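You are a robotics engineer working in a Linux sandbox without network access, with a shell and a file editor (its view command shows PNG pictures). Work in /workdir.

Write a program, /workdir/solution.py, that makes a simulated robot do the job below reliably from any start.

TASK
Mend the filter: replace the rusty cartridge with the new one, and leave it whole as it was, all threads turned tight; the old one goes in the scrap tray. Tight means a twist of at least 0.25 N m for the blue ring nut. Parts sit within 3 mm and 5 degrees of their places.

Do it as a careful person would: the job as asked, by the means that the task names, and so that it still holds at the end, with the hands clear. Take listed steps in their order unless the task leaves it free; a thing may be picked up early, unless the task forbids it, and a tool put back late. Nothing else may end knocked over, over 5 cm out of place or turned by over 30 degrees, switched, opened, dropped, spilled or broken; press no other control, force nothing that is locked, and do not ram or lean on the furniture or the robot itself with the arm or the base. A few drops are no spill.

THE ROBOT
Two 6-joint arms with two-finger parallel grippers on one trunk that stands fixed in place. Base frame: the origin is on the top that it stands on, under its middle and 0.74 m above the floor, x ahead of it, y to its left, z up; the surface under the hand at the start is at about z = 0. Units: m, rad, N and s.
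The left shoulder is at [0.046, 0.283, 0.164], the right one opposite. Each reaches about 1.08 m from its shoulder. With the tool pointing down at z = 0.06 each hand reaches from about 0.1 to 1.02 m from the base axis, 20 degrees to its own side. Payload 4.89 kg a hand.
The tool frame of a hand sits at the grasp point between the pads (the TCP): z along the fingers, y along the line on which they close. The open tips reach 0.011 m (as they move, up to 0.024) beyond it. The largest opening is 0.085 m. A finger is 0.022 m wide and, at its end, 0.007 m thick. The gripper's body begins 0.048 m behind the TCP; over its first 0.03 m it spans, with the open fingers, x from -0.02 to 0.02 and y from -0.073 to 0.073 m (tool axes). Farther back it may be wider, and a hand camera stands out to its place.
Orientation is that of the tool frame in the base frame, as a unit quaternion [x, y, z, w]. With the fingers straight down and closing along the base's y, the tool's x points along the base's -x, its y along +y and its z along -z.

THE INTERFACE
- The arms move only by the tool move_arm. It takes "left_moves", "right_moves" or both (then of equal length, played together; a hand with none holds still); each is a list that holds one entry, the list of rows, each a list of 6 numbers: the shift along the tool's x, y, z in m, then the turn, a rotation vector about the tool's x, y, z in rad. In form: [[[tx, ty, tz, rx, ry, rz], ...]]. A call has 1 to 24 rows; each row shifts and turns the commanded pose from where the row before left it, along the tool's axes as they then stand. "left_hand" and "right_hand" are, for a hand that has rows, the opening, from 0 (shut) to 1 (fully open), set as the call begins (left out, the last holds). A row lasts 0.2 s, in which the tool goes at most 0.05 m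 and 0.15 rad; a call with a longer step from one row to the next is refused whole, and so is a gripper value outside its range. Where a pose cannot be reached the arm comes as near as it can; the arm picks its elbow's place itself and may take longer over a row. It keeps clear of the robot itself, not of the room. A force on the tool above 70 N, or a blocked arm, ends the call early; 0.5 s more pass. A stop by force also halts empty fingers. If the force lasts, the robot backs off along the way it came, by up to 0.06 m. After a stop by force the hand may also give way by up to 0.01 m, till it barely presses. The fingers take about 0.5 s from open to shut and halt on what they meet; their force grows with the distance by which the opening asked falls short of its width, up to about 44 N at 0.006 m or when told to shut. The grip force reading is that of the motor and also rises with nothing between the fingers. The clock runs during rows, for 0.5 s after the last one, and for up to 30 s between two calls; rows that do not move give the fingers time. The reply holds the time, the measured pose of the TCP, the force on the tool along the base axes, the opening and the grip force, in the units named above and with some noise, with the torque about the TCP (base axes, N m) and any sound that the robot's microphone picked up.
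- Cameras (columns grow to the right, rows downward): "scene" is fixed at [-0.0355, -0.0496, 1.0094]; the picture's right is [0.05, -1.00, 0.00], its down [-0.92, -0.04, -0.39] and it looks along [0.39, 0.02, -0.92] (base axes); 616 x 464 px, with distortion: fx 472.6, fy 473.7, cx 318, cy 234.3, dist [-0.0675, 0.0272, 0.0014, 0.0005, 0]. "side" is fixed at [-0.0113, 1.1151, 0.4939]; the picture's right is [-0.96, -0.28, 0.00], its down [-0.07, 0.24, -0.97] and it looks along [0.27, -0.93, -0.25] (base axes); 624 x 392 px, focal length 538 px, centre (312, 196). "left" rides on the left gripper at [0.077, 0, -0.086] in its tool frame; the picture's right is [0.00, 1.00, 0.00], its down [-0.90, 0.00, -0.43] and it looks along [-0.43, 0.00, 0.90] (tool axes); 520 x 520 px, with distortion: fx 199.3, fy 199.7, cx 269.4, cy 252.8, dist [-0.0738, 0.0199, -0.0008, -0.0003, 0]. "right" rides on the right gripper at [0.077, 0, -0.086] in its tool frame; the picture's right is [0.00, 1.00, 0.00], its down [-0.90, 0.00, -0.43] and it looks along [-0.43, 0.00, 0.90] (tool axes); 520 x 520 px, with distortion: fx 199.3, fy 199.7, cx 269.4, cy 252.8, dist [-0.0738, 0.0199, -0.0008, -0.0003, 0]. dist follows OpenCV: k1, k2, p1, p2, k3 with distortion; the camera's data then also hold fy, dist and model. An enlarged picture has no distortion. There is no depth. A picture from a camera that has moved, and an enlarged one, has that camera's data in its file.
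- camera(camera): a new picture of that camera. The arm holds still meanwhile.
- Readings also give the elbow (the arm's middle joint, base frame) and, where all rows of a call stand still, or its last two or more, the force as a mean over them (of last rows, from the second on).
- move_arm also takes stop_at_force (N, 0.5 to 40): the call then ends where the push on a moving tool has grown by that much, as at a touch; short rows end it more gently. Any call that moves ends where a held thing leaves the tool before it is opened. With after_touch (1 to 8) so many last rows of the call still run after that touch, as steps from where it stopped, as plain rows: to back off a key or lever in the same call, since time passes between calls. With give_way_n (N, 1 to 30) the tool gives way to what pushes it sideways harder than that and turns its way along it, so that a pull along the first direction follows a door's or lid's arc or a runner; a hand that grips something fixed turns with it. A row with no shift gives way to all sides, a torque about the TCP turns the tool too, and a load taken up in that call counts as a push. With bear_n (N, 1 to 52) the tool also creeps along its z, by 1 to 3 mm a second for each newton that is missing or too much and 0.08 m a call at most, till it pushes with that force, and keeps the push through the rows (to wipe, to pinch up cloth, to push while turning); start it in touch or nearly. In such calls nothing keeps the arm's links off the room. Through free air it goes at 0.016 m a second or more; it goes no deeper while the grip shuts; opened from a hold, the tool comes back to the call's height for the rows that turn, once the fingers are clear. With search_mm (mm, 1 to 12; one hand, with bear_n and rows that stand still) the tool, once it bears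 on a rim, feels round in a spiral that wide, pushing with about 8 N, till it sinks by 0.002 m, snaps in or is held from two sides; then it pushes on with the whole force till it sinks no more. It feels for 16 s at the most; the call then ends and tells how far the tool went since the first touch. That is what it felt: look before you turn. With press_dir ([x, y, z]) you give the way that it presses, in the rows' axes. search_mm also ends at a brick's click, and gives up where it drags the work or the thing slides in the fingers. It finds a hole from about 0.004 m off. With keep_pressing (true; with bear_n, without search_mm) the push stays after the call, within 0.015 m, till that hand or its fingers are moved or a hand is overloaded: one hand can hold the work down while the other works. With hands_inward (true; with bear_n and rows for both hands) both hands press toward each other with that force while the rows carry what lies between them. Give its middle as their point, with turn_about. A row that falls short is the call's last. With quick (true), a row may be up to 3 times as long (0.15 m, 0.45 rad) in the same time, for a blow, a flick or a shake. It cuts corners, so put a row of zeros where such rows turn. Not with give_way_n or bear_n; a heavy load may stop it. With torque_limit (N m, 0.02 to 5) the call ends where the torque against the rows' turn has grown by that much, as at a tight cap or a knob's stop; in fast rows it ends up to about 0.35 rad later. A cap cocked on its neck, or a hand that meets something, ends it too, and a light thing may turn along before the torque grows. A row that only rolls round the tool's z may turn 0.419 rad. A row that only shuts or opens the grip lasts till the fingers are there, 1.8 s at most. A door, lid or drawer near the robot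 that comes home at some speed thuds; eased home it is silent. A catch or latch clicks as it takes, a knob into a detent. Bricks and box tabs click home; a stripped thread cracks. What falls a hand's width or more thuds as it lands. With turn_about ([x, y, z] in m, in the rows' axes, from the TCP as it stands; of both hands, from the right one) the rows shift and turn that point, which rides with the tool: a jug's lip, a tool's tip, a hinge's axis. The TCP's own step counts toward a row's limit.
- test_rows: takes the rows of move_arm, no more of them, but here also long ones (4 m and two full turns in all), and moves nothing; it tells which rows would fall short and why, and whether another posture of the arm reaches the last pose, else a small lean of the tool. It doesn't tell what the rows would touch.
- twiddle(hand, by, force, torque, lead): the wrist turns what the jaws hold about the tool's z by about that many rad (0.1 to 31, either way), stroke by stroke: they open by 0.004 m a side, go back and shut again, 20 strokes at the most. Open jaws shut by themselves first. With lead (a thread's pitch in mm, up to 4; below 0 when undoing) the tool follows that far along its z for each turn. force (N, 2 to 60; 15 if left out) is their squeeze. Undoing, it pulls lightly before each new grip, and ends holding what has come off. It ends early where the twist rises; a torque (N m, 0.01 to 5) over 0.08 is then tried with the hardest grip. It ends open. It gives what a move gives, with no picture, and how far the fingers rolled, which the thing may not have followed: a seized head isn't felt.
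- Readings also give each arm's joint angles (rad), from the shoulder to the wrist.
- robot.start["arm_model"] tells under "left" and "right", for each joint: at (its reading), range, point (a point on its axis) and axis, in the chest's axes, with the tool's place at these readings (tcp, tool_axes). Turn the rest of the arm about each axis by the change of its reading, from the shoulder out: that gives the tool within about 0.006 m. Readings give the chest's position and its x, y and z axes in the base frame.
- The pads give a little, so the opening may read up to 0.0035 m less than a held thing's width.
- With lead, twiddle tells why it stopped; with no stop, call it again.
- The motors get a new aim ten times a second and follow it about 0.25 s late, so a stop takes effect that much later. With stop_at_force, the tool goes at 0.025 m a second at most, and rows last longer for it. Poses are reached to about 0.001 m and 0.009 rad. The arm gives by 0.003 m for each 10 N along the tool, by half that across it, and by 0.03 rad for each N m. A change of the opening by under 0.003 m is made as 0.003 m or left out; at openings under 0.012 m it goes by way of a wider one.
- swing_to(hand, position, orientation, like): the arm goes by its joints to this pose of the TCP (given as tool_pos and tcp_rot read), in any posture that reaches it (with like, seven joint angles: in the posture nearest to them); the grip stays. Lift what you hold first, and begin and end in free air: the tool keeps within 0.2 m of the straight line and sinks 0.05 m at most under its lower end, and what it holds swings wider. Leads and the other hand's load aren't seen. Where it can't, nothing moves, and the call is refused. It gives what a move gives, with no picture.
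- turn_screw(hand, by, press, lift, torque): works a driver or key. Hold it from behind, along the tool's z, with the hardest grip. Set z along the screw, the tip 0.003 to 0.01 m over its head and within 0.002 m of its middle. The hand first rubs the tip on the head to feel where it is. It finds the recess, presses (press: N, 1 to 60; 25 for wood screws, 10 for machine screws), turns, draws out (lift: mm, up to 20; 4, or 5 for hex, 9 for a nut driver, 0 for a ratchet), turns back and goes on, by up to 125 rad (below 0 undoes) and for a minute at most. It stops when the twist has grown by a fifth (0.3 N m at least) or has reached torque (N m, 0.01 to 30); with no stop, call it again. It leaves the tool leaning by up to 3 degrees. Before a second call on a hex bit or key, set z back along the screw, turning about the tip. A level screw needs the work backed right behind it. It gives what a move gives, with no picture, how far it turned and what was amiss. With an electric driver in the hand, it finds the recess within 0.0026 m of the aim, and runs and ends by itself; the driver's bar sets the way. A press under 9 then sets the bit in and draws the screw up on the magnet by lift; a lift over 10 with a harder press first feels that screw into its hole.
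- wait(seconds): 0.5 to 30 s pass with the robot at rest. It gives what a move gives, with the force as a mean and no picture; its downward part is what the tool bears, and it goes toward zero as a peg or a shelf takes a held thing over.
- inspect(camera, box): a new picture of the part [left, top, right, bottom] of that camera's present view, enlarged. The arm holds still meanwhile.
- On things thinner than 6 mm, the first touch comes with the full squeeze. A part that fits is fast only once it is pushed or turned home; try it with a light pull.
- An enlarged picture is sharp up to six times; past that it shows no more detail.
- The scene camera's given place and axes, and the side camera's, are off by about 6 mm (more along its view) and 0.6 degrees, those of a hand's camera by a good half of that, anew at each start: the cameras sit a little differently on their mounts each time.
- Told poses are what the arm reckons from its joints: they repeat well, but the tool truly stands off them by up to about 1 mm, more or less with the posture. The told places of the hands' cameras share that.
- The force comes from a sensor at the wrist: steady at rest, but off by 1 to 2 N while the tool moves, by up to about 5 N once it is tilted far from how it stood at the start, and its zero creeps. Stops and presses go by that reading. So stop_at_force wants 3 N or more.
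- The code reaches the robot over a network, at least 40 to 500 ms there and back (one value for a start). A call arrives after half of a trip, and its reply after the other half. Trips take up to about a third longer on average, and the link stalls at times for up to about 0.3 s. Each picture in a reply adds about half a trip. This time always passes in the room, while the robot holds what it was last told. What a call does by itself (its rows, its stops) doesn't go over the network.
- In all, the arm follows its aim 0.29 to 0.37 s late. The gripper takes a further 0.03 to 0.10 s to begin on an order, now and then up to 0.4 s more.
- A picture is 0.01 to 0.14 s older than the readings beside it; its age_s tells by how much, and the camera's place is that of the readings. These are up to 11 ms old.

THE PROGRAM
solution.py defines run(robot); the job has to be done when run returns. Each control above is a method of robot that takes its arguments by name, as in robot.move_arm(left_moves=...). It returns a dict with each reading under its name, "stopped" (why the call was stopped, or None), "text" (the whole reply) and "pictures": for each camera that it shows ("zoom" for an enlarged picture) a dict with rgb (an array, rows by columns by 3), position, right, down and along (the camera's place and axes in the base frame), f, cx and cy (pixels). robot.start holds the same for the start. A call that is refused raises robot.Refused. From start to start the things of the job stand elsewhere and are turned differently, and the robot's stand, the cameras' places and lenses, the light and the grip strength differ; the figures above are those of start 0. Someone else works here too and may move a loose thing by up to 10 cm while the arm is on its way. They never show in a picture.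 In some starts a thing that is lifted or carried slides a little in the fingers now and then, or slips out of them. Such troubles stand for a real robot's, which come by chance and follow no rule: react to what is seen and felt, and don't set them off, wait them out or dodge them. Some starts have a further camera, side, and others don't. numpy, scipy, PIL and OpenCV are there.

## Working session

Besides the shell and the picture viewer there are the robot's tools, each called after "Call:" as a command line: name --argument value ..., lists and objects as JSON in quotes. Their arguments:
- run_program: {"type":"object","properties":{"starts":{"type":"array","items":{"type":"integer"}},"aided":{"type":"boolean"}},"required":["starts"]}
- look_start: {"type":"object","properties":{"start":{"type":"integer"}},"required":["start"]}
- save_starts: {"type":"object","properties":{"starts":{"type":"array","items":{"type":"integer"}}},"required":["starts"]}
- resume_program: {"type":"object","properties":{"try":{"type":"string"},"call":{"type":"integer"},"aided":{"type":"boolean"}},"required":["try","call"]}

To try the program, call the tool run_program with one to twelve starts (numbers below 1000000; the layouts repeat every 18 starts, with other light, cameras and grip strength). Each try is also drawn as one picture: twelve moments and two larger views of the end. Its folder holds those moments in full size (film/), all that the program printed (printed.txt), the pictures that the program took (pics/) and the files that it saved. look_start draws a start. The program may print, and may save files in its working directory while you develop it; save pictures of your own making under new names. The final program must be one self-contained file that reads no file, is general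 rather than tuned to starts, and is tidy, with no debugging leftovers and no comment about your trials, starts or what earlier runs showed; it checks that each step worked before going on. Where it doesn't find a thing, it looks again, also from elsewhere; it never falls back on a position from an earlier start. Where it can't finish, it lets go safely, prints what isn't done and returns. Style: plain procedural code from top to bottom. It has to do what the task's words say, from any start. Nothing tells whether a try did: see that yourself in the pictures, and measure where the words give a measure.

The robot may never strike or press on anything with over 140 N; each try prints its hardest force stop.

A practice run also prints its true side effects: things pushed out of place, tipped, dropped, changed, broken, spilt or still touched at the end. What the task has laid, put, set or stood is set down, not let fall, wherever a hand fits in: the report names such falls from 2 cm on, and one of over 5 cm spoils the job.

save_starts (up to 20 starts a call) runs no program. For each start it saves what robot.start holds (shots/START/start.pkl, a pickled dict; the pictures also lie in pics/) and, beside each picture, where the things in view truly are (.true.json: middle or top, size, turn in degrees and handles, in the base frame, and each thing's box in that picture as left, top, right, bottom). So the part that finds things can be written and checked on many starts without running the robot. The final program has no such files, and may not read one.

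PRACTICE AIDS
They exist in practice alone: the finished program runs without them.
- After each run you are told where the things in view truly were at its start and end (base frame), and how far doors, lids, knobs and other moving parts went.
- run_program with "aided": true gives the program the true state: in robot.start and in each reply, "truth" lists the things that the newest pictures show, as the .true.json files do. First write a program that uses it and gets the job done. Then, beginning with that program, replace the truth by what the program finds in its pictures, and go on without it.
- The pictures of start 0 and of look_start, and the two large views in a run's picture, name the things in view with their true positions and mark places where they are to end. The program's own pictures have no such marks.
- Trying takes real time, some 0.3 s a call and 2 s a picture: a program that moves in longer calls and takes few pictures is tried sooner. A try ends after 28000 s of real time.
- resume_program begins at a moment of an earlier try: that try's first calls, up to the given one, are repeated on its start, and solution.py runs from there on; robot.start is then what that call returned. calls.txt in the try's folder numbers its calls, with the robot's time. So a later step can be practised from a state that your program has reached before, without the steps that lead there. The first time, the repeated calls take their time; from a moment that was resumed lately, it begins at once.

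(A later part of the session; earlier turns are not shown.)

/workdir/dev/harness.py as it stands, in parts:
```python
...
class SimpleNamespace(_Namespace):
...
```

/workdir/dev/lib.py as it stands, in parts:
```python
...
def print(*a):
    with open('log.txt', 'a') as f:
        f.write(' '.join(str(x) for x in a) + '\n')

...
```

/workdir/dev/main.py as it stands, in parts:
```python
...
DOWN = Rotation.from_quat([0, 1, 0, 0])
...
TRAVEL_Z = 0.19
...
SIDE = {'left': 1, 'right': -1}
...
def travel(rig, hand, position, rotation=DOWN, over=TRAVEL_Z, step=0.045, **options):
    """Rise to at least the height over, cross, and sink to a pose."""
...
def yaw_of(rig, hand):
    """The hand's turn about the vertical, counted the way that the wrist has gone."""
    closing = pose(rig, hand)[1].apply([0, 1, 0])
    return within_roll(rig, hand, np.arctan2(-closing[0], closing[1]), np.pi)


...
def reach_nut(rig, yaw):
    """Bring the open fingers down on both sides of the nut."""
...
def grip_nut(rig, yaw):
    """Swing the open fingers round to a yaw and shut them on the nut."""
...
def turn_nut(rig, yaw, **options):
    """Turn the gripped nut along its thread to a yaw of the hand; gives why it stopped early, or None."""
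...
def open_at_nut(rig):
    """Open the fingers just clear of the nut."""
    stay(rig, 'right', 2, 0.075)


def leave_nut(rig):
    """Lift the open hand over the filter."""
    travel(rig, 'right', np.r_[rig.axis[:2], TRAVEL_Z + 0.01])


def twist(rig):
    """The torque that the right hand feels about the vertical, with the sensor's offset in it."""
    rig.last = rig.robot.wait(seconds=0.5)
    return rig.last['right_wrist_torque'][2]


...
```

Call:
run_program --starts '[412,413,414,415,416,417,418,419,420,421,422,423]'

```text
start 412: the program ran to its end; ended at 803 s after 347 calls; force stops 0; side effects: none; picture: runs/035_start412/film.png
truly, at the start (base frame, m): new cartridge middle [0.242, 0.205, 0.045], turned 97.0 degrees; red end plug middle [0.25, 0.055, 0.124], turned -90.0 degrees; clear filter dome middle [0.25, 0.055, 0.1], turned -90.0 degrees; blue ring nut middle [0.25, 0.055, 0.058], turned -90.0 degrees; rusty cartridge middle [0.25, 0.055, 0.086], turned -90.0 degrees; scrap tray top [0.255, -0.17, 0.016], turned -90.0 degrees; water filter leaflet middle [0.574, 0.05, 0.133], turned -90.0 degrees
truly, at the end (base frame, m): new cartridge middle [0.25, 0.054, 0.086], turned 95.0 degrees; red end plug middle [0.25, 0.055, 0.124], turned -79.0 degrees; clear filter dome middle [0.25, 0.055, 0.1], turned -76.0 degrees; blue ring nut middle [0.25, 0.055, 0.058], turned 43.0 degrees; rusty cartridge middle [0.255, -0.171, 0.049], turned -89.0 degrees; scrap tray top [0.255, -0.17, 0.016], turned -90.0 degrees; scrap tray middle [0.255, -0.17, 0.027], turned -90.0 degrees
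Trouble: the dome does not go into its place

start 413: the program ran to its end; ended at 719 s after 336 calls; force stops 0; side effects: none; picture: runs/035_start413/film.png
truly, at the start (base frame, m): new cartridge middle [0.226, 0.193, 0.045], turned 16.0 degrees; red end plug middle [0.3, 0.005, 0.124], turned -90.0 degrees; clear filter dome middle [0.3, 0.005, 0.1], turned -90.0 degrees; blue ring nut middle [0.3, 0.005, 0.058], turned -90.0 degrees; rusty cartridge middle [0.3, 0.005, 0.086], turned -90.0 degrees; scrap tray top [0.305, -0.22, 0.016], turned -90.0 degrees; water filter leaflet middle [0.624, 0.015, 0.133], turned -90.0 degrees; scrap tray middle [0.305, -0.22, 0.027], turned -90.0 degrees; water filter work board middle [0.35, 0.005, 0.011], turned -90.0 degrees; brass filter head middle [0.3, 0.005, 0.042], turned -90.0 degrees; boot dryer key middle [0.636, 0.74, 0.19], slid to -0.0 (shut 0.0, open 0.004)
truly, at the end (base frame, m): new cartridge middle [0.3, 0.006, 0.086], turned 14.0 degrees; red end plug middle [0.3, 0.006, 0.124], turned -90.0 degrees; clear filter dome middle [0.3, 0.006, 0.099], turned -91.0 degrees; blue ring nut middle [0.3, 0.006, 0.058], turned 43.0 degrees; rusty cartridge middle [0.304, -0.22, 0.049], turned -89.0 degrees; scrap tray top [0.305, -0.22, 0.016], turned -90.0 degrees; scrap tray middle [0.305, -0.22, 0.027], turned -90.0 degrees; boot dryer key middle [0.636, 0.74, 0.19], slid to -0.0 (shut 0.0, open 0.004)
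truly, parts that move: boot dryer key slides from 0 (shut) to 4 (open) mm: -0 at the start, -0 to -0 on the way, -0 at the end

start 414: the program ran to its end; ended at 805 s after 328 calls; force stops 0; side effects: none; picture: runs/035_start414/film.png
truly, at the start (base frame, m): new cartridge middle [0.236, 0.162, 0.045], turned 150.0 degrees; red end plug middle [0.25, 0.005, 0.124], turned -90.0 degrees; clear filter dome middle [0.25, 0.005, 0.1], turned -90.0 degrees; blue ring nut middle [0.25, 0.005, 0.058], turned -90.0 degrees; rusty cartridge middle [0.25, 0.005, 0.086], turned -90.0 degrees; scrap tray top [0.255, -0.22, 0.016], turned -90.0 degrees; water filter leaflet middle [0.579, 0.04, 0.133], turned -90.0 degrees; scrap tray middle [0.255, -0.22, 0.027], turned -90.0 degrees
truly, at the end (base frame, m): new cartridge middle [0.25, 0.005, 0.086], turned 149.0 degrees; red end plug middle [0.25, 0.005, 0.124], turned -91.0 degrees; clear filter dome middle [0.25, 0.004, 0.1], turned -91.0 degrees; blue ring nut middle [0.25, 0.005, 0.058], turned 49.0 degrees; rusty cartridge middle [0.257, -0.221, 0.049], turned -90.0 degrees; scrap tray top [0.255, -0.22, 0.016], turned -90.0 degrees; scrap tray middle [0.255, -0.22, 0.027], turned -90.0 degrees

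start 415: the program ran to its end; ended at 760 s after 336 calls; force stops 0; side effects: none; picture: runs/035_start415/film.png
truly, at the start (base frame, m): new cartridge middle [0.222, 0.195, 0.045], turned -8.0 degrees; red end plug middle [0.3, 0.005, 0.124], turned -90.0 degrees; clear filter dome middle [0.3, 0.005, 0.1], turned -90.0 degrees; blue ring nut middle [0.3, 0.005, 0.058], turned -90.0 degrees; rusty cartridge middle [0.3, 0.005, 0.086], turned -90.0 degrees; scrap tray top [0.305, -0.22, 0.016], turned -90.0 degrees; water filter leaflet middle [0.632, 0.016, 0.133], turned -90.0 degrees; scrap tray middle [0.305, -0.22, 0.027], turned -90.0 degrees; water filter work board middle [0.35, 0.005, 0.011], turned -90.0 degrees; brass filter head middle [0.3, 0.005, 0.042], turned -90.0 degrees
truly, at the end (base frame, m): new cartridge middle [0.301, 0.006, 0.086], turned -15.0 degrees; red end plug middle [0.301, 0.005, 0.124], turned -89.0 degrees; clear filter dome middle [0.301, 0.006, 0.099], turned -91.0 degrees; blue ring nut middle [0.3, 0.006, 0.058], turned 51.0 degrees; rusty cartridge middle [0.306, -0.22, 0.049], turned -88.0 degrees; scrap tray top [0.305, -0.22, 0.016], turned -90.0 degrees; scrap tray middle [0.305, -0.22, 0.027], turned -90.0 degrees

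start 416: the program ran to its end; ended at 711 s after 336 calls; force stops 0; side effects: none; picture: runs/035_start416/film.png
truly, at the start (base frame, m): new cartridge middle [0.246, 0.184, 0.045], turned -30.0 degrees; red end plug middle [0.3, -0.045, 0.124], turned -90.0 degrees; clear filter dome middle [0.3, -0.045, 0.1], turned -90.0 degrees; blue ring nut middle [0.3, -0.045, 0.058], turned -90.0 degrees; rusty cartridge middle [0.3, -0.045, 0.086], turned -90.0 degrees; scrap tray top [0.305, -0.27, 0.016], turned -90.0 degrees; water filter leaflet middle [0.622, -0.045, 0.133], turned -90.0 degrees; scrap tray middle [0.305, -0.27, 0.027], turned -90.0 degrees; water filter work board middle [0.35, -0.045, 0.011], turned -90.0 degrees; brass filter head middle [0.3, -0.045, 0.042], turned -90.0 degrees
truly, at the end (base frame, m): new cartridge middle [0.3, -0.045, 0.086], turned -33.0 degrees; red end plug middle [0.3, -0.045, 0.124], turned -91.0 degrees; clear filter dome middle [0.301, -0.044, 0.1], turned -91.0 degrees; blue ring nut middle [0.3, -0.045, 0.058], turned 46.0 degrees; rusty cartridge middle [0.305, -0.271, 0.049], turned -89.0 degrees; scrap tray top [0.305, -0.27, 0.016], turned -90.0 degrees; scrap tray middle [0.305, -0.27, 0.027], turned -90.0 degrees

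start 417: the program ran to its end; ended at 935 s after 451 calls; force stops 0; side effects: none; picture: runs/035_start417/film.png
truly, at the start (base frame, m): new cartridge middle [0.183, 0.2, 0.045], turned -50.0 degrees; red end plug middle [0.25, 0.055, 0.124], turned -90.0 degrees; clear filter dome middle [0.25, 0.055, 0.1], turned -90.0 degrees; blue ring nut middle [0.25, 0.055, 0.058], turned -90.0 degrees; rusty cartridge middle [0.25, 0.055, 0.086], turned -90.0 degrees; scrap tray top [0.255, -0.17, 0.016], turned -90.0 degrees; water filter leaflet middle [0.571, -0.027, 0.133], turned -90.0 degrees; scrap tray middle [0.255, -0.17, 0.027], turned -90.0 degrees; brass filter head middle [0.25, 0.055, 0.042], turned -90.0 degrees; water filter work board middle [0.3, 0.055, 0.011], turned -90.0 degrees
truly, at the end (base frame, m): new cartridge middle [0.25, 0.055, 0.086], turned -50.0 degrees; red end plug middle [0.25, 0.055, 0.124], turned 126.0 degrees; clear filter dome middle [0.25, 0.055, 0.1], turned -91.0 degrees; blue ring nut middle [0.25, 0.055, 0.058], turned 48.0 degrees; rusty cartridge middle [0.256, -0.17, 0.049], turned -88.0 degrees; scrap tray top [0.255, -0.17, 0.016], turned -90.0 degrees; scrap tray middle [0.255, -0.17, 0.027], turned -90.0 degrees
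Trouble: the plug slipped out of the fingers
Trouble: the plug slipped out of the fingers

start 418: the program ran to its end; ended at 647 s after 330 calls; force stops 0; side effects: none; picture: runs/035_start418/film.png
truly, at the start (base frame, m): new cartridge middle [0.205, 0.228, 0.045], turned 136.0 degrees; red end plug middle [0.3, 0.055, 0.124], turned -90.0 degrees; clear filter dome middle [0.3, 0.055, 0.1], turned -90.0 degrees; blue ring nut middle [0.3, 0.055, 0.058], turned -90.0 degrees; rusty cartridge middle [0.3, 0.055, 0.086], turned -90.0 degrees; scrap tray top [0.305, -0.17, 0.016], turned -90.0 degrees; water filter leaflet middle [0.626, 0.056, 0.133], turned -91.0 degrees; water filter work board middle [0.35, 0.055, 0.011], turned -90.0 degrees; scrap tray middle [0.305, -0.17, 0.027], turned -90.0 degrees; brass filter head middle [0.3, 0.055, 0.042], turned -90.0 degrees
truly, at the end (base frame, m): new cartridge middle [0.301, 0.055, 0.086], turned 134.0 degrees; red end plug middle [0.302, 0.055, 0.124], turned -91.0 degrees; clear filter dome middle [0.301, 0.055, 0.1], turned -91.0 degrees; blue ring nut middle [0.301, 0.055, 0.058], turned 45.0 degrees; rusty cartridge middle [0.307, -0.171, 0.049], turned -90.0 degrees; scrap tray top [0.306, -0.17, 0.016], turned -90.0 degrees; scrap tray middle [0.306, -0.17, 0.027], turned -90.0 degrees

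start 419: the program ran to its end; ended at 693 s after 358 calls; force stops 0; side effects: none; picture: runs/035_start419/film.png
truly, at the start (base frame, m): new cartridge middle [0.21, 0.172, 0.045], turned 16.0 degrees; red end plug middle [0.25, -0.045, 0.124], turned -90.0 degrees; clear filter dome middle [0.25, -0.045, 0.1], turned -90.0 degrees; blue ring nut middle [0.25, -0.045, 0.058], turned -90.0 degrees; rusty cartridge middle [0.25, -0.045, 0.086], turned -90.0 degrees; scrap tray top [0.255, -0.27, 0.016], turned -90.0 degrees; water filter leaflet middle [0.572, -0.045, 0.133], turned -90.0 degrees; scrap tray middle [0.255, -0.27, 0.027], turned -90.0 degrees
truly, at the end (base frame, m): new cartridge middle [0.249, -0.045, 0.086], turned 13.0 degrees; red end plug middle [0.249, -0.045, 0.124], turned -81.0 degrees; clear filter dome middle [0.25, -0.045, 0.099], turned -91.0 degrees; blue ring nut middle [0.25, -0.045, 0.058], turned 47.0 degrees; rusty cartridge middle [0.255, -0.273, 0.049], turned -89.0 degrees; scrap tray top [0.255, -0.27, 0.016], turned -90.0 degrees; scrap tray middle [0.255, -0.27, 0.027], turned -90.0 degrees
truly, parts that move: boot dryer key slides from 0 (shut) to 4 (open) mm: -0 at the start, -0 to -0 on the way, -0 at the end
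Trouble: the plug slipped out of the fingers

start 420: the program ran to its end; ended at 778 s after 396 calls; force stops 0; side effects: none; picture: runs/035_start420/film.png
truly, at the start (base frame, m): new cartridge middle [0.269, 0.159, 0.045], turned -136.0 degrees; red end plug middle [0.3, 0.005, 0.124], turned -90.0 degrees; clear filter dome middle [0.3, 0.005, 0.1], turned -90.0 degrees; blue ring nut middle [0.3, 0.005, 0.058], turned -90.0 degrees; rusty cartridge middle [0.3, 0.005, 0.086], turned -90.0 degrees; scrap tray top [0.305, -0.22, 0.016], turned -90.0 degrees; water filter leaflet middle [0.622, 0.005, 0.133], turned -90.0 degrees; scrap tray middle [0.305, -0.22, 0.027], turned -90.0 degrees; water filter work board middle [0.35, 0.005, 0.011], turned -90.0 degrees; brass filter head middle [0.3, 0.005, 0.042], turned -90.0 degrees
truly, at the end (base frame, m): new cartridge middle [0.299, 0.005, 0.086], turned -137.0 degrees; red end plug middle [0.3, 0.005, 0.124], turned -97.0 degrees; clear filter dome middle [0.3, 0.005, 0.1], turned -92.0 degrees; blue ring nut middle [0.3, 0.005, 0.058], turned -9.0 degrees; rusty cartridge middle [0.304, -0.221, 0.049], turned -90.0 degrees; scrap tray top [0.305, -0.22, 0.016], turned -90.0 degrees; scrap tray middle [0.305, -0.22, 0.027], turned -90.0 degrees; boot dryer key middle [0.636, 0.74, 0.19], slid to -0.0 (shut 0.0, open 0.004)
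truly, parts that move: boot dryer key slides from 0 (shut) to 4 (open) mm: -0 at the start, -0 to -0 on the way, -0 at the end
Trouble: the dome slipped out of the fingers
Trouble: the dome does not come off

start 421: the program ran to its end; ended at 650 s after 332 calls; force stops 0; side effects: none; picture: runs/035_start421/film.png
truly, at the start (base frame, m): new cartridge middle [0.179, 0.19, 0.045], turned 122.0 degrees; red end plug middle [0.25, 0.055, 0.124], turned -90.0 degrees; clear filter dome middle [0.25, 0.055, 0.1], turned -90.0 degrees; blue ring nut middle [0.25, 0.055, 0.058], turned -90.0 degrees; rusty cartridge middle [0.25, 0.055, 0.086], turned -90.0 degrees; scrap tray top [0.255, -0.17, 0.016], turned -90.0 degrees; water filter leaflet middle [0.572, 0.055, 0.133], turned -90.0 degrees; water filter work board middle [0.3, 0.055, 0.011], turned -90.0 degrees; scrap tray middle [0.255, -0.17, 0.027], turned -90.0 degrees; brass filter head middle [0.25, 0.055, 0.042], turned -90.0 degrees
truly, at the end (base frame, m): new cartridge middle [0.252, 0.055, 0.086], turned 121.0 degrees; red end plug middle [0.252, 0.055, 0.124], turned -90.0 degrees; clear filter dome middle [0.251, 0.055, 0.1], turned -87.0 degrees; blue ring nut middle [0.251, 0.055, 0.058], turned 41.0 degrees; rusty cartridge middle [0.258, -0.173, 0.049], turned -89.0 degrees; scrap tray top [0.256, -0.17, 0.016], turned -90.0 degrees; scrap tray middle [0.256, -0.17, 0.027], turned -90.0 degrees

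start 422: the program ran to its end; ended at 687 s after 337 calls; force stops 0; side effects: none; picture: runs/035_start422/film.png
truly, at the start (base frame, m): new cartridge middle [0.253, 0.215, 0.045], turned -162.0 degrees; red end plug middle [0.3, 0.005, 0.124], turned -90.0 degrees; clear filter dome middle [0.3, 0.005, 0.1], turned -90.0 degrees; blue ring nut middle [0.3, 0.005, 0.058], turned -90.0 degrees; rusty cartridge middle [0.3, 0.005, 0.086], turned -90.0 degrees; scrap tray top [0.305, -0.22, 0.016], turned -90.0 degrees; water filter leaflet middle [0.628, 0.023, 0.133], turned -90.0 degrees; scrap tray middle [0.305, -0.22, 0.027], turned -90.0 degrees
truly, at the end (base frame, m): new cartridge middle [0.301, 0.004, 0.086], turned 174.0 degrees; red end plug middle [0.301, 0.004, 0.124], turned -113.0 degrees; clear filter dome middle [0.301, 0.004, 0.1], turned -103.0 degrees; blue ring nut middle [0.301, 0.005, 0.058], turned -32.0 degrees; rusty cartridge middle [0.309, -0.221, 0.049], turned -90.0 degrees; scrap tray top [0.306, -0.22, 0.016], turned -90.0 degrees; scrap tray middle [0.306, -0.22, 0.027], turned -90.0 degrees

start 423: the program ran to its end; ended at 642 s after 328 calls; force stops 0; side effects: none; picture: runs/035_start423/film.png
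truly, at the start (base frame, m): new cartridge middle [0.218, 0.222, 0.045], turned 131.0 degrees; red end plug middle [0.3, 0.005, 0.124], turned -90.0 degrees; clear filter dome middle [0.3, 0.005, 0.1], turned -90.0 degrees; blue ring nut middle [0.3, 0.005, 0.058], turned -90.0 degrees; rusty cartridge middle [0.3, 0.005, 0.086], turned -90.0 degrees; scrap tray top [0.305, -0.22, 0.016], turned -90.0 degrees; water filter leaflet middle [0.631, 0.007, 0.133], turned -89.0 degrees
truly, at the end (base frame, m): new cartridge middle [0.3, 0.005, 0.086], turned 130.0 degrees; red end plug middle [0.3, 0.005, 0.124], turned -78.0 degrees; clear filter dome middle [0.301, 0.005, 0.099], turned -92.0 degrees; blue ring nut middle [0.3, 0.005, 0.058], turned 45.0 degrees; rusty cartridge middle [0.304, -0.221, 0.049], turned -90.0 degrees; scrap tray top [0.305, -0.22, 0.016], turned -90.0 degrees; scrap tray middle [0.305, -0.22, 0.027], turned -90.0 degrees
```

```bash
cd /workdir; cp dev/main.py dev/main_v6.py; cat > dev/probe_end.py <<'E'


def run(robot):
    rig = SimpleNamespace(robot=robot, last=robot.start, mount={camera: np.zeros(6) for camera in ('scene', *SIDE)},
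                          board=None, axis=np.array(AXIS), place={}, undone=0.0,
                          held=None, held_width=None, grasp=None, lean=DOWN)
    globals()['find_filter'] = lambda rig, hand, top: travel(rig, hand, np.r_[rig.axis[:2], TRAVEL_Z])
    def nut():
        r = robot.camera(camera='right')
        t = r['truth']['things'] if isinstance(r['truth'], dict) else r['truth']
        return [(x['name'].split()[0], x['centre'], x['yaw'], x['tilt']) for x in t if 'centre' in x and x['name'].split()[0] in ('blue', 'clear', 'red', 'new')]
    reach_nut(rig, 0.3)
    print(nut())
    slack = twist(rig)
    grip_nut(rig, 0.3)
    out = []
    for _ in range(8):
        turn_nut(rig, yaw_of(rig, 'right') - 0.012)
        out.append(round(twist(rig) - slack, 2))
        if out[-1] > 0.4:
            break
    print('on', out, nut()[:4])
    out = []
    for _ in range(20):
        turn_nut(rig, yaw_of(rig, 'right') + 0.012)
        out.append(round(twist(rig) - slack, 2))
    print('back', out, nut())
    open_at_nut(rig)
    print('slack after', round(twist(rig) - slack, 2))
    leave_nut(rig)
E
(cat dev/main.py; echo "AXIS = (0.301, 0.005, 0.112)"; cat dev/probe_end.py) > solution.py; for s in 412 417 419 420 422; do echo $s; tail -1 runs/035_start$s/calls.txt; done; tail -40 runs/035_start422/calls.txt | tr '\n' ';'
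```

```text
412
347 802.9 s move_arm
417
451 935.0 s move_arm
419
358 693.4 s move_arm
420
396 777.7 s move_arm
422
337 687.1 s move_arm
298 606.4 s move_arm;299 610.5 s move_arm;300 614.5 s move_arm;301 618.5 s move_arm;302 620.8 s move_arm;303 625.6 s move_arm;304 626.9 s move_arm;305 628.2 s move_arm;306 629.5 s move_arm;307 631.1 s move_arm;308 635.1 s move_arm;309 639.4 s move_arm;310 643.4 s move_arm;311 645.7 s move_arm;312 650.5 s move_arm;313 651.8 s move_arm;314 653.0 s move_arm;315 654.2 s move_arm;316 656.0 s move_arm;317 658.0 s move_arm;318 659.5 s move_arm;319 660.9 s move_arm;320 662.0 s wait;321 663.2 s move_arm;322 664.9 s move_arm;323 666.1 s move_arm;324 667.2 s wait;325 668.5 s move_arm;326 669.7 s wait;327 671.5 s move_arm;328 672.7 s wait;329 674.3 s move_arm;330 677.7 s move_arm;331 678.9 s move_arm;332 679.0 s inspect;333 679.3 s inspect;334 680.8 s move_arm;335 682.5 s move_arm;336 684.1 s move_arm;337 687.1 s move_arm;
```

Call:
resume_program --try "035_start422" --call 337 --aided true

```text
start 422: the program ran to its end; ended at 762 s after 59 calls; force stops 0; side effects: none; picture: runs/036_start422/film.png
truly, at the start (base frame, m): new cartridge middle [0.253, 0.215, 0.045], turned -162.0 degrees; red end plug middle [0.3, 0.005, 0.124], turned -90.0 degrees; clear filter dome middle [0.3, 0.005, 0.1], turned -90.0 degrees; blue ring nut middle [0.3, 0.005, 0.058], turned -90.0 degrees; rusty cartridge middle [0.3, 0.005, 0.086], turned -90.0 degrees; scrap tray top [0.305, -0.22, 0.016], turned -90.0 degrees; water filter leaflet middle [0.628, 0.023, 0.133], turned -90.0 degrees; scrap tray middle [0.305, -0.22, 0.027], turned -90.0 degrees
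truly, at the end (base frame, m): new cartridge middle [0.301, 0.005, 0.086], turned 176.0 degrees; red end plug middle [0.301, 0.004, 0.124], turned -111.0 degrees; clear filter dome middle [0.301, 0.005, 0.1], turned -101.0 degrees; blue ring nut middle [0.301, 0.005, 0.059], turned -19.0 degrees; rusty cartridge middle [0.309, -0.221, 0.049], turned -90.0 degrees; scrap tray top [0.306, -0.22, 0.016], turned -90.0 degrees; brass filter head middle [0.301, 0.005, 0.042], turned -89.0 degrees; water filter work board middle [0.351, 0.005, 0.011], turned -90.0 degrees; scrap tray middle [0.306, -0.22, 0.027], turned -90.0 degrees; water filter leaflet middle [0.628, 0.023, 0.133], turned -90.0 degrees
[('new', [0.301, 0.004, 0.086], 174.0, 0), ('red', [0.301, 0.004, 0.124], -113.0, 0), ('clear', [0.301, 0.004, 0.1], -103.0, 0), ('blue', [0.301, 0.005, 0.058], -32.0, 0)]
on [0.17, 0.54] [('new', [0.301, 0.004, 0.086], 174.0, 0), ('red', [0.301, 0.004, 0.124], -113.0, 0), ('clear', [0.301, 0.005, 0.1], -103.0, 0), ('blue', [0.301, 0.005, 0.058], -32.0, 0)]
back [0.33, -0.07, 0.03, -0.17, -0.3, -0.31, -0.29, -0.39, -0.38, -0.22, -0.26, -0.17, -0.24, -0.07, -0.13, -0.21, -0.02, -0.06, -0.09, -0.1] [('new', [0.301, 0.005, 0.086], 176.0, 0), ('red', [0.301, 0.004, 0.124], -111.0, 0), ('clear', [0.301, 0.005, 0.1], -101.0, 0), ('blue', [0.301, 0.005, 0.059], -19.0, 0)]
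slack after -0.03
```

Call:
resume_program --try "035_start420" --call 396 --aided true

```text
start 420: the program ran to its end; ended at 856 s after 61 calls; force stops 0; side effects: none; picture: runs/037_start420/film.png
truly, at the start (base frame, m): new cartridge middle [0.269, 0.159, 0.045], turned -136.0 degrees; red end plug middle [0.3, 0.005, 0.124], turned -90.0 degrees; clear filter dome middle [0.3, 0.005, 0.1], turned -90.0 degrees; blue ring nut middle [0.3, 0.005, 0.058], turned -90.0 degrees; rusty cartridge middle [0.3, 0.005, 0.086], turned -90.0 degrees; scrap tray top [0.305, -0.22, 0.016], turned -90.0 degrees; water filter leaflet middle [0.622, 0.005, 0.133], turned -90.0 degrees; scrap tray middle [0.305, -0.22, 0.027], turned -90.0 degrees; water filter work board middle [0.35, 0.005, 0.011], turned -90.0 degrees; brass filter head middle [0.3, 0.005, 0.042], turned -90.0 degrees
truly, at the end (base frame, m): new cartridge middle [0.299, 0.005, 0.086], turned -135.0 degrees; red end plug middle [0.3, 0.005, 0.124], turned -95.0 degrees; clear filter dome middle [0.299, 0.005, 0.1], turned -90.0 degrees; blue ring nut middle [0.3, 0.005, 0.058], turned -3.0 degrees; rusty cartridge middle [0.304, -0.221, 0.049], turned -90.0 degrees; scrap tray top [0.305, -0.22, 0.016], turned -90.0 degrees; brass filter head middle [0.3, 0.005, 0.042], turned -89.0 degrees; water filter work board middle [0.35, 0.005, 0.011], turned -90.0 degrees; scrap tray middle [0.305, -0.22, 0.027], turned -90.0 degrees; water filter leaflet middle [0.622, 0.005, 0.133], turned -90.0 degrees; boot dryer key middle [0.636, 0.74, 0.19], slid to -0.0 (shut 0.0, open 0.004)
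truly, parts that move: boot dryer key slides from 0 (shut) to 4 (open) mm: -0 at the start, -0 to -0 on the way, -0 at the end
[('new', [0.299, 0.005, 0.086], -137.0, 0), ('red', [0.3, 0.005, 0.124], -97.0, 0), ('clear', [0.3, 0.005, 0.1], -92.0, 0), ('blue', [0.3, 0.005, 0.058], -9.0, 0)]
on [0.25, 0.56] [('new', [0.299, 0.005, 0.086], -137.0, 0), ('red', [0.3, 0.005, 0.124], -97.0, 0), ('clear', [0.3, 0.005, 0.1], -92.0, 0), ('blue', [0.3, 0.005, 0.058], -10.0, 0)]
back [0.14, -0.06, 0.06, 0.03, -0.27, -0.41, -0.45, -0.57, -0.55, -0.32, -0.55, -0.35, -0.5, -0.38, -0.28, -0.55, -0.48, -0.45, -0.41, -0.34] [('new', [0.299, 0.005, 0.086], -135.0, 0), ('red', [0.3, 0.005, 0.124], -95.0, 0), ('clear', [0.299, 0.005, 0.1], -90.0, 0), ('blue', [0.3, 0.005, 0.058], -3.0, 0)]
slack after -0.05
```

Call:
resume_program --try "035_start423" --call 328 --aided true

```text
start 423: the program ran to its end; ended at 711 s after 59 calls; force stops 0; side effects: none; picture: runs/038_start423/film.png
truly, at the start (base frame, m): new cartridge middle [0.218, 0.222, 0.045], turned 131.0 degrees; red end plug middle [0.3, 0.005, 0.124], turned -90.0 degrees; clear filter dome middle [0.3, 0.005, 0.1], turned -90.0 degrees; blue ring nut middle [0.3, 0.005, 0.058], turned -90.0 degrees; rusty cartridge middle [0.3, 0.005, 0.086], turned -90.0 degrees; scrap tray top [0.305, -0.22, 0.016], turned -90.0 degrees; water filter leaflet middle [0.631, 0.007, 0.133], turned -89.0 degrees
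truly, at the end (base frame, m): new cartridge middle [0.3, 0.005, 0.086], turned 133.0 degrees; red end plug middle [0.3, 0.004, 0.124], turned -75.0 degrees; clear filter dome middle [0.301, 0.005, 0.1], turned -89.0 degrees; blue ring nut middle [0.3, 0.005, 0.058], turned 57.0 degrees; rusty cartridge middle [0.304, -0.221, 0.049], turned -90.0 degrees; scrap tray top [0.305, -0.22, 0.016], turned -90.0 degrees; brass filter head middle [0.3, 0.005, 0.042], turned -89.0 degrees; water filter work board middle [0.35, 0.005, 0.011], turned -90.0 degrees; scrap tray middle [0.305, -0.22, 0.027], turned -90.0 degrees; water filter leaflet middle [0.631, 0.007, 0.133], turned -89.0 degrees
[('new', [0.3, 0.005, 0.086], 130.0, 0), ('red', [0.3, 0.005, 0.124], -78.0, 0), ('clear', [0.301, 0.005, 0.099], -92.0, 0), ('blue', [0.3, 0.005, 0.058], 45.0, 0)]
on [0.35, 0.71] [('new', [0.3, 0.005, 0.086], 130.0, 0), ('red', [0.3, 0.005, 0.124], -78.0, 0), ('clear', [0.301, 0.005, 0.099], -92.0, 0), ('blue', [0.3, 0.005, 0.058], 45.0, 0)]
back [-0.05, -0.1, -0.22, -0.23, -0.44, -0.39, -0.49, -0.68, -0.4, -0.61, -0.37, -0.34, -0.33, -0.39, -0.4, -0.33, -0.39, -0.31, -0.26, -0.29] [('new', [0.3, 0.005, 0.086], 133.0, 0), ('red', [0.299, 0.005, 0.124], -76.0, 0), ('clear', [0.3, 0.005, 0.1], -89.0, 0), ('blue', [0.3, 0.005, 0.059], 57.0, 0)]
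slack after 0.06
```

```bash
cd /workdir; cp dev/main.py solution.py
```

```text
(no output)
```

```bash
cd /workdir; md5sum solution.py dev/main.py dev/main_v6.py runs/035_start412/solution.py; tail -14 solution.py; ls runs | tail -5
```

```text
75d61b2cfa88bef60fca46f6b39bda3e  solution.py
75d61b2cfa88bef60fca46f6b39bda3e  dev/main.py
75d61b2cfa88bef60fca46f6b39bda3e  dev/main_v6.py
75d61b2cfa88bef60fca46f6b39bda3e  runs/035_start412/solution.py
    ('screw the ring nut tight', screw_tight, 'right', 'dome'),
)


def run(robot):
    """Do the steps in their order, and stop at the first that cannot be done."""
    rig = SimpleNamespace(robot=robot, last=robot.start, mount={camera: np.zeros(6) for camera in ('scene', *SIDE)},
                          board=None, axis=None, place={}, undone=0.0,
                          held=None, held_width=None, grasp=None, lean=DOWN)
    for number, (_, *step) in enumerate(STEPS):
        if not attempt(rig, *step):
            print('Not done: ' + '; '.join(text for text, *_ in STEPS[number:]))
            break
    attempt(rig, stand_back)
035_start422
035_start423
036_start422
037_start420
038_start423
```

View /workdir/runs/035_start412/film.png

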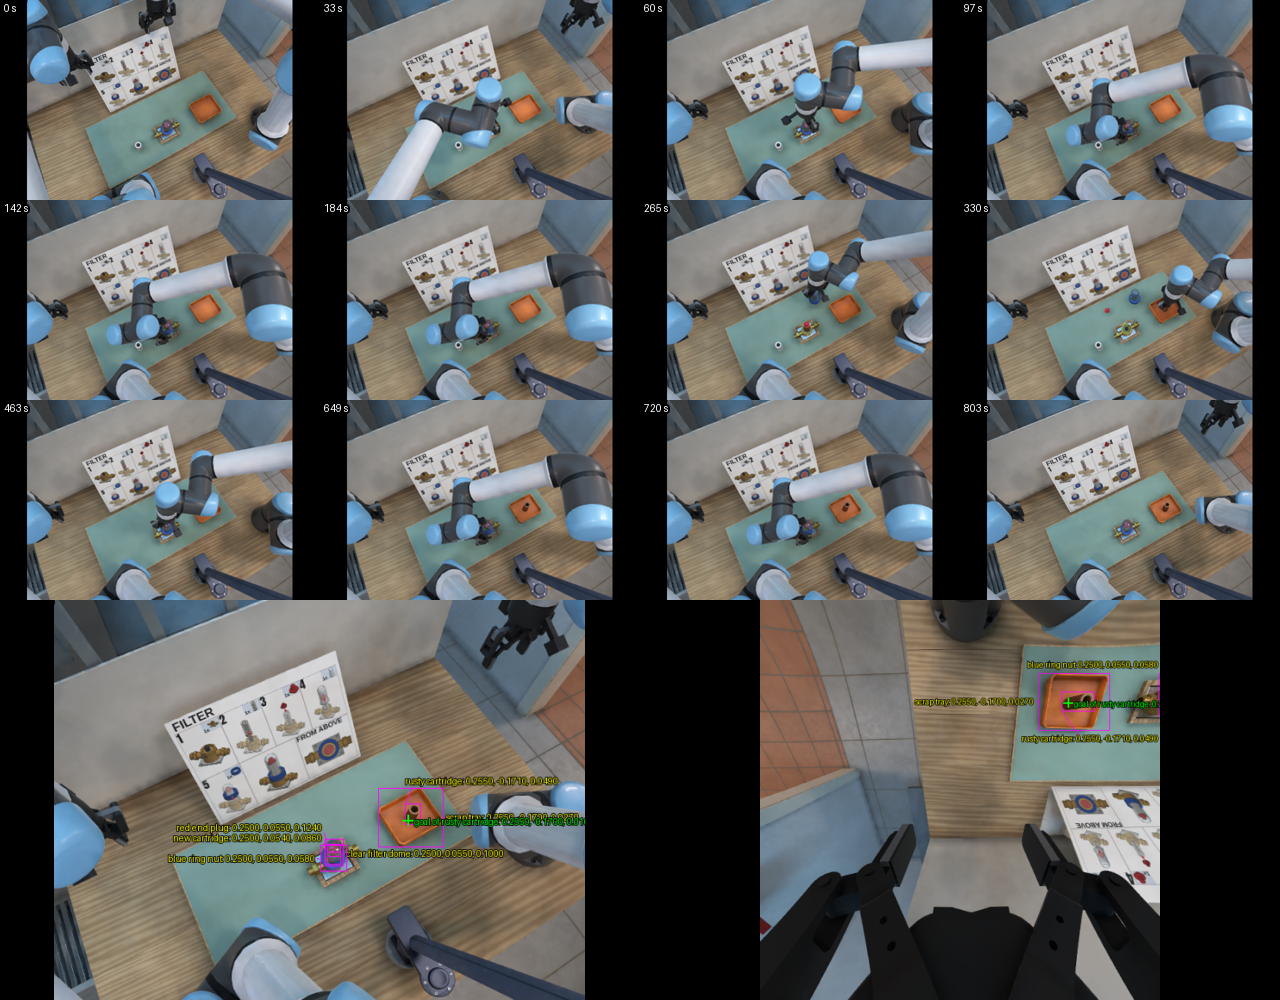

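Call:
run_program --starts '[424,425,426,427,428,429]'

```text
start 424: the program ran to its end; ended at 695 s after 336 calls; force stops 0; side effects: none; picture: runs/039_start424/film.png
truly, at the start (base frame, m): new cartridge middle [0.263, 0.248, 0.045], turned -66.0 degrees; red end plug middle [0.3, 0.055, 0.124], turned -90.0 degrees; clear filter dome middle [0.3, 0.055, 0.1], turned -90.0 degrees; blue ring nut middle [0.3, 0.055, 0.058], turned -90.0 degrees; rusty cartridge middle [0.3, 0.055, 0.086], turned -90.0 degrees; scrap tray top [0.305, -0.17, 0.016], turned -90.0 degrees; water filter leaflet middle [0.622, 0.055, 0.133], turned -90.0 degrees; scrap tray middle [0.305, -0.17, 0.027], turned -90.0 degrees; water filter work board middle [0.35, 0.055, 0.011], turned -90.0 degrees; brass filter head middle [0.3, 0.055, 0.042], turned -90.0 degrees
truly, at the end (base frame, m): new cartridge middle [0.3, 0.055, 0.086], turned -71.0 degrees; red end plug middle [0.301, 0.055, 0.124], turned -91.0 degrees; clear filter dome middle [0.3, 0.055, 0.1], turned -90.0 degrees; blue ring nut middle [0.3, 0.055, 0.058], turned 59.0 degrees; rusty cartridge middle [0.306, -0.173, 0.049], turned -89.0 degrees; scrap tray top [0.305, -0.17, 0.016], turned -90.0 degrees; scrap tray middle [0.305, -0.17, 0.027], turned -90.0 degrees

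start 425: the program ran to its end; ended at 697 s after 328 calls; force stops 0; side effects: none; picture: runs/039_start425/film.png
truly, at the start (base frame, m): new cartridge middle [0.245, 0.198, 0.045], turned 157.0 degrees; red end plug middle [0.3, 0.005, 0.124], turned -90.0 degrees; clear filter dome middle [0.3, 0.005, 0.1], turned -90.0 degrees; blue ring nut middle [0.3, 0.005, 0.058], turned -90.0 degrees; rusty cartridge middle [0.3, 0.005, 0.086], turned -90.0 degrees; scrap tray top [0.305, -0.22, 0.016], turned -90.0 degrees; scrap tray middle [0.305, -0.22, 0.027], turned -90.0 degrees; water filter leaflet middle [0.622, 0.005, 0.133], turned -90.0 degrees
truly, at the end (base frame, m): new cartridge middle [0.301, 0.005, 0.086], turned 162.0 degrees; red end plug middle [0.301, 0.005, 0.124], turned -92.0 degrees; clear filter dome middle [0.301, 0.005, 0.099], turned -91.0 degrees; blue ring nut middle [0.3, 0.005, 0.058], turned 51.0 degrees; rusty cartridge middle [0.306, -0.221, 0.049], turned -90.0 degrees; scrap tray top [0.305, -0.22, 0.016], turned -90.0 degrees; scrap tray middle [0.305, -0.22, 0.027], turned -90.0 degrees

start 426: the program ran to its end; ended at 643 s after 324 calls; force stops 0; side effects: none; picture: runs/039_start426/film.png
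truly, at the start (base frame, m): new cartridge middle [0.263, 0.178, 0.045], turned -99.0 degrees; red end plug middle [0.3, 0.005, 0.124], turned -90.0 degrees; clear filter dome middle [0.3, 0.005, 0.1], turned -90.0 degrees; blue ring nut middle [0.3, 0.005, 0.058], turned -90.0 degrees; rusty cartridge middle [0.3, 0.005, 0.086], turned -90.0 degrees; scrap tray top [0.305, -0.22, 0.016], turned -90.0 degrees; water filter leaflet middle [0.628, -0.012, 0.133], turned -89.0 degrees; scrap tray middle [0.305, -0.22, 0.027], turned -90.0 degrees
truly, at the end (base frame, m): new cartridge middle [0.3, 0.005, 0.086], turned -102.0 degrees; red end plug middle [0.3, 0.005, 0.124], turned -91.0 degrees; clear filter dome middle [0.301, 0.005, 0.1], turned -92.0 degrees; blue ring nut middle [0.3, 0.005, 0.058], turned 43.0 degrees; rusty cartridge middle [0.304, -0.221, 0.049], turned -89.0 degrees; scrap tray top [0.306, -0.22, 0.016], turned -90.0 degrees; scrap tray middle [0.305, -0.22, 0.027], turned -90.0 degrees

start 427: the program ran to its end; ended at 711 s after 333 calls; force stops 0; side effects: none; picture: runs/039_start427/film.png
truly, at the start (base frame, m): new cartridge middle [0.248, 0.223, 0.045], turned -148.0 degrees; red end plug middle [0.25, -0.045, 0.124], turned -90.0 degrees; clear filter dome middle [0.25, -0.045, 0.1], turned -90.0 degrees; blue ring nut middle [0.25, -0.045, 0.058], turned -90.0 degrees; rusty cartridge middle [0.25, -0.045, 0.086], turned -90.0 degrees; scrap tray top [0.255, -0.27, 0.016], turned -90.0 degrees; water filter leaflet middle [0.581, -0.01, 0.133], turned -90.0 degrees; water filter work board middle [0.3, -0.045, 0.011], turned -90.0 degrees; brass filter head middle [0.25, -0.045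, 0.042], turned -90.0 degrees; scrap tray middle [0.255, -0.27, 0.027], turned -90.0 degrees
truly, at the end (base frame, m): new cartridge middle [0.249, -0.045, 0.086], turned -148.0 degrees; red end plug middle [0.249, -0.046, 0.124], turned -92.0 degrees; clear filter dome middle [0.249, -0.046, 0.1], turned -91.0 degrees; blue ring nut middle [0.25, -0.045, 0.058], turned 51.0 degrees; rusty cartridge middle [0.256, -0.274, 0.049], turned -90.0 degrees; scrap tray top [0.255, -0.27, 0.016], turned -90.0 degrees; scrap tray middle [0.255, -0.27, 0.027], turned -90.0 degrees

start 428: the program ran to its end; ended at 627 s after 325 calls; force stops 0; side effects: none; picture: runs/039_start428/film.png
truly, at the start (base frame, m): new cartridge middle [0.249, 0.212, 0.045], turned 101.0 degrees; red end plug middle [0.3, 0.005, 0.124], turned -90.0 degrees; clear filter dome middle [0.3, 0.005, 0.1], turned -90.0 degrees; blue ring nut middle [0.3, 0.005, 0.058], turned -90.0 degrees; rusty cartridge middle [0.3, 0.005, 0.086], turned -90.0 degrees; scrap tray top [0.305, -0.22, 0.016], turned -90.0 degrees; water filter leaflet middle [0.628, 0.005, 0.133], turned -89.0 degrees; scrap tray middle [0.305, -0.22, 0.027], turned -90.0 degrees; water filter work board middle [0.35, 0.005, 0.011], turned -90.0 degrees; brass filter head middle [0.3, 0.005, 0.042], turned -90.0 degrees
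truly, at the end (base frame, m): new cartridge middle [0.3, 0.004, 0.086], turned 100.0 degrees; red end plug middle [0.299, 0.004, 0.124], turned -91.0 degrees; clear filter dome middle [0.3, 0.004, 0.1], turned -91.0 degrees; blue ring nut middle [0.3, 0.005, 0.058], turned 54.0 degrees; rusty cartridge middle [0.304, -0.221, 0.049], turned -89.0 degrees; scrap tray top [0.305, -0.22, 0.016], turned -90.0 degrees; scrap tray middle [0.305, -0.22, 0.027], turned -90.0 degrees

start 429: the program ran to its end; ended at 791 s after 344 calls; force stops 0; side effects: none; picture: runs/039_start429/film.png
truly, at the start (base frame, m): new cartridge middle [0.226, 0.263, 0.045], turned -131.0 degrees; red end plug middle [0.3, 0.005, 0.124], turned -90.0 degrees; clear filter dome middle [0.3, 0.005, 0.1], turned -90.0 degrees; blue ring nut middle [0.3, 0.005, 0.058], turned -90.0 degrees; rusty cartridge middle [0.3, 0.005, 0.086], turned -90.0 degrees; scrap tray top [0.305, -0.22, 0.016], turned -90.0 degrees; water filter leaflet middle [0.622, 0.005, 0.133], turned -90.0 degrees; scrap tray middle [0.305, -0.22, 0.027], turned -90.0 degrees
truly, at the end (base frame, m): new cartridge middle [0.301, 0.004, 0.086], turned -134.0 degrees; red end plug middle [0.301, 0.004, 0.124], turned -91.0 degrees; clear filter dome middle [0.301, 0.004, 0.099], turned -92.0 degrees; blue ring nut middle [0.3, 0.004, 0.058], turned 39.0 degrees; rusty cartridge middle [0.305, -0.223, 0.049], turned -88.0 degrees; scrap tray top [0.305, -0.22, 0.016], turned -90.0 degrees; scrap tray middle [0.305, -0.22, 0.027], turned -90.0 degrees; boot dryer key middle [0.636, 0.74, 0.19], slid to -0.0 (shut 0.0, open 0.004)
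truly, parts that move: boot dryer key slides from 0 (shut) to 4 (open) mm: -0 at the start, -0 to -0 on the way, -0 at the end
```

```bash
cd /workdir; md5sum solution.py dev/main.py
```

```text
75d61b2cfa88bef60fca46f6b39bda3e  solution.py
75d61b2cfa88bef60fca46f6b39bda3e  dev/main.py
```

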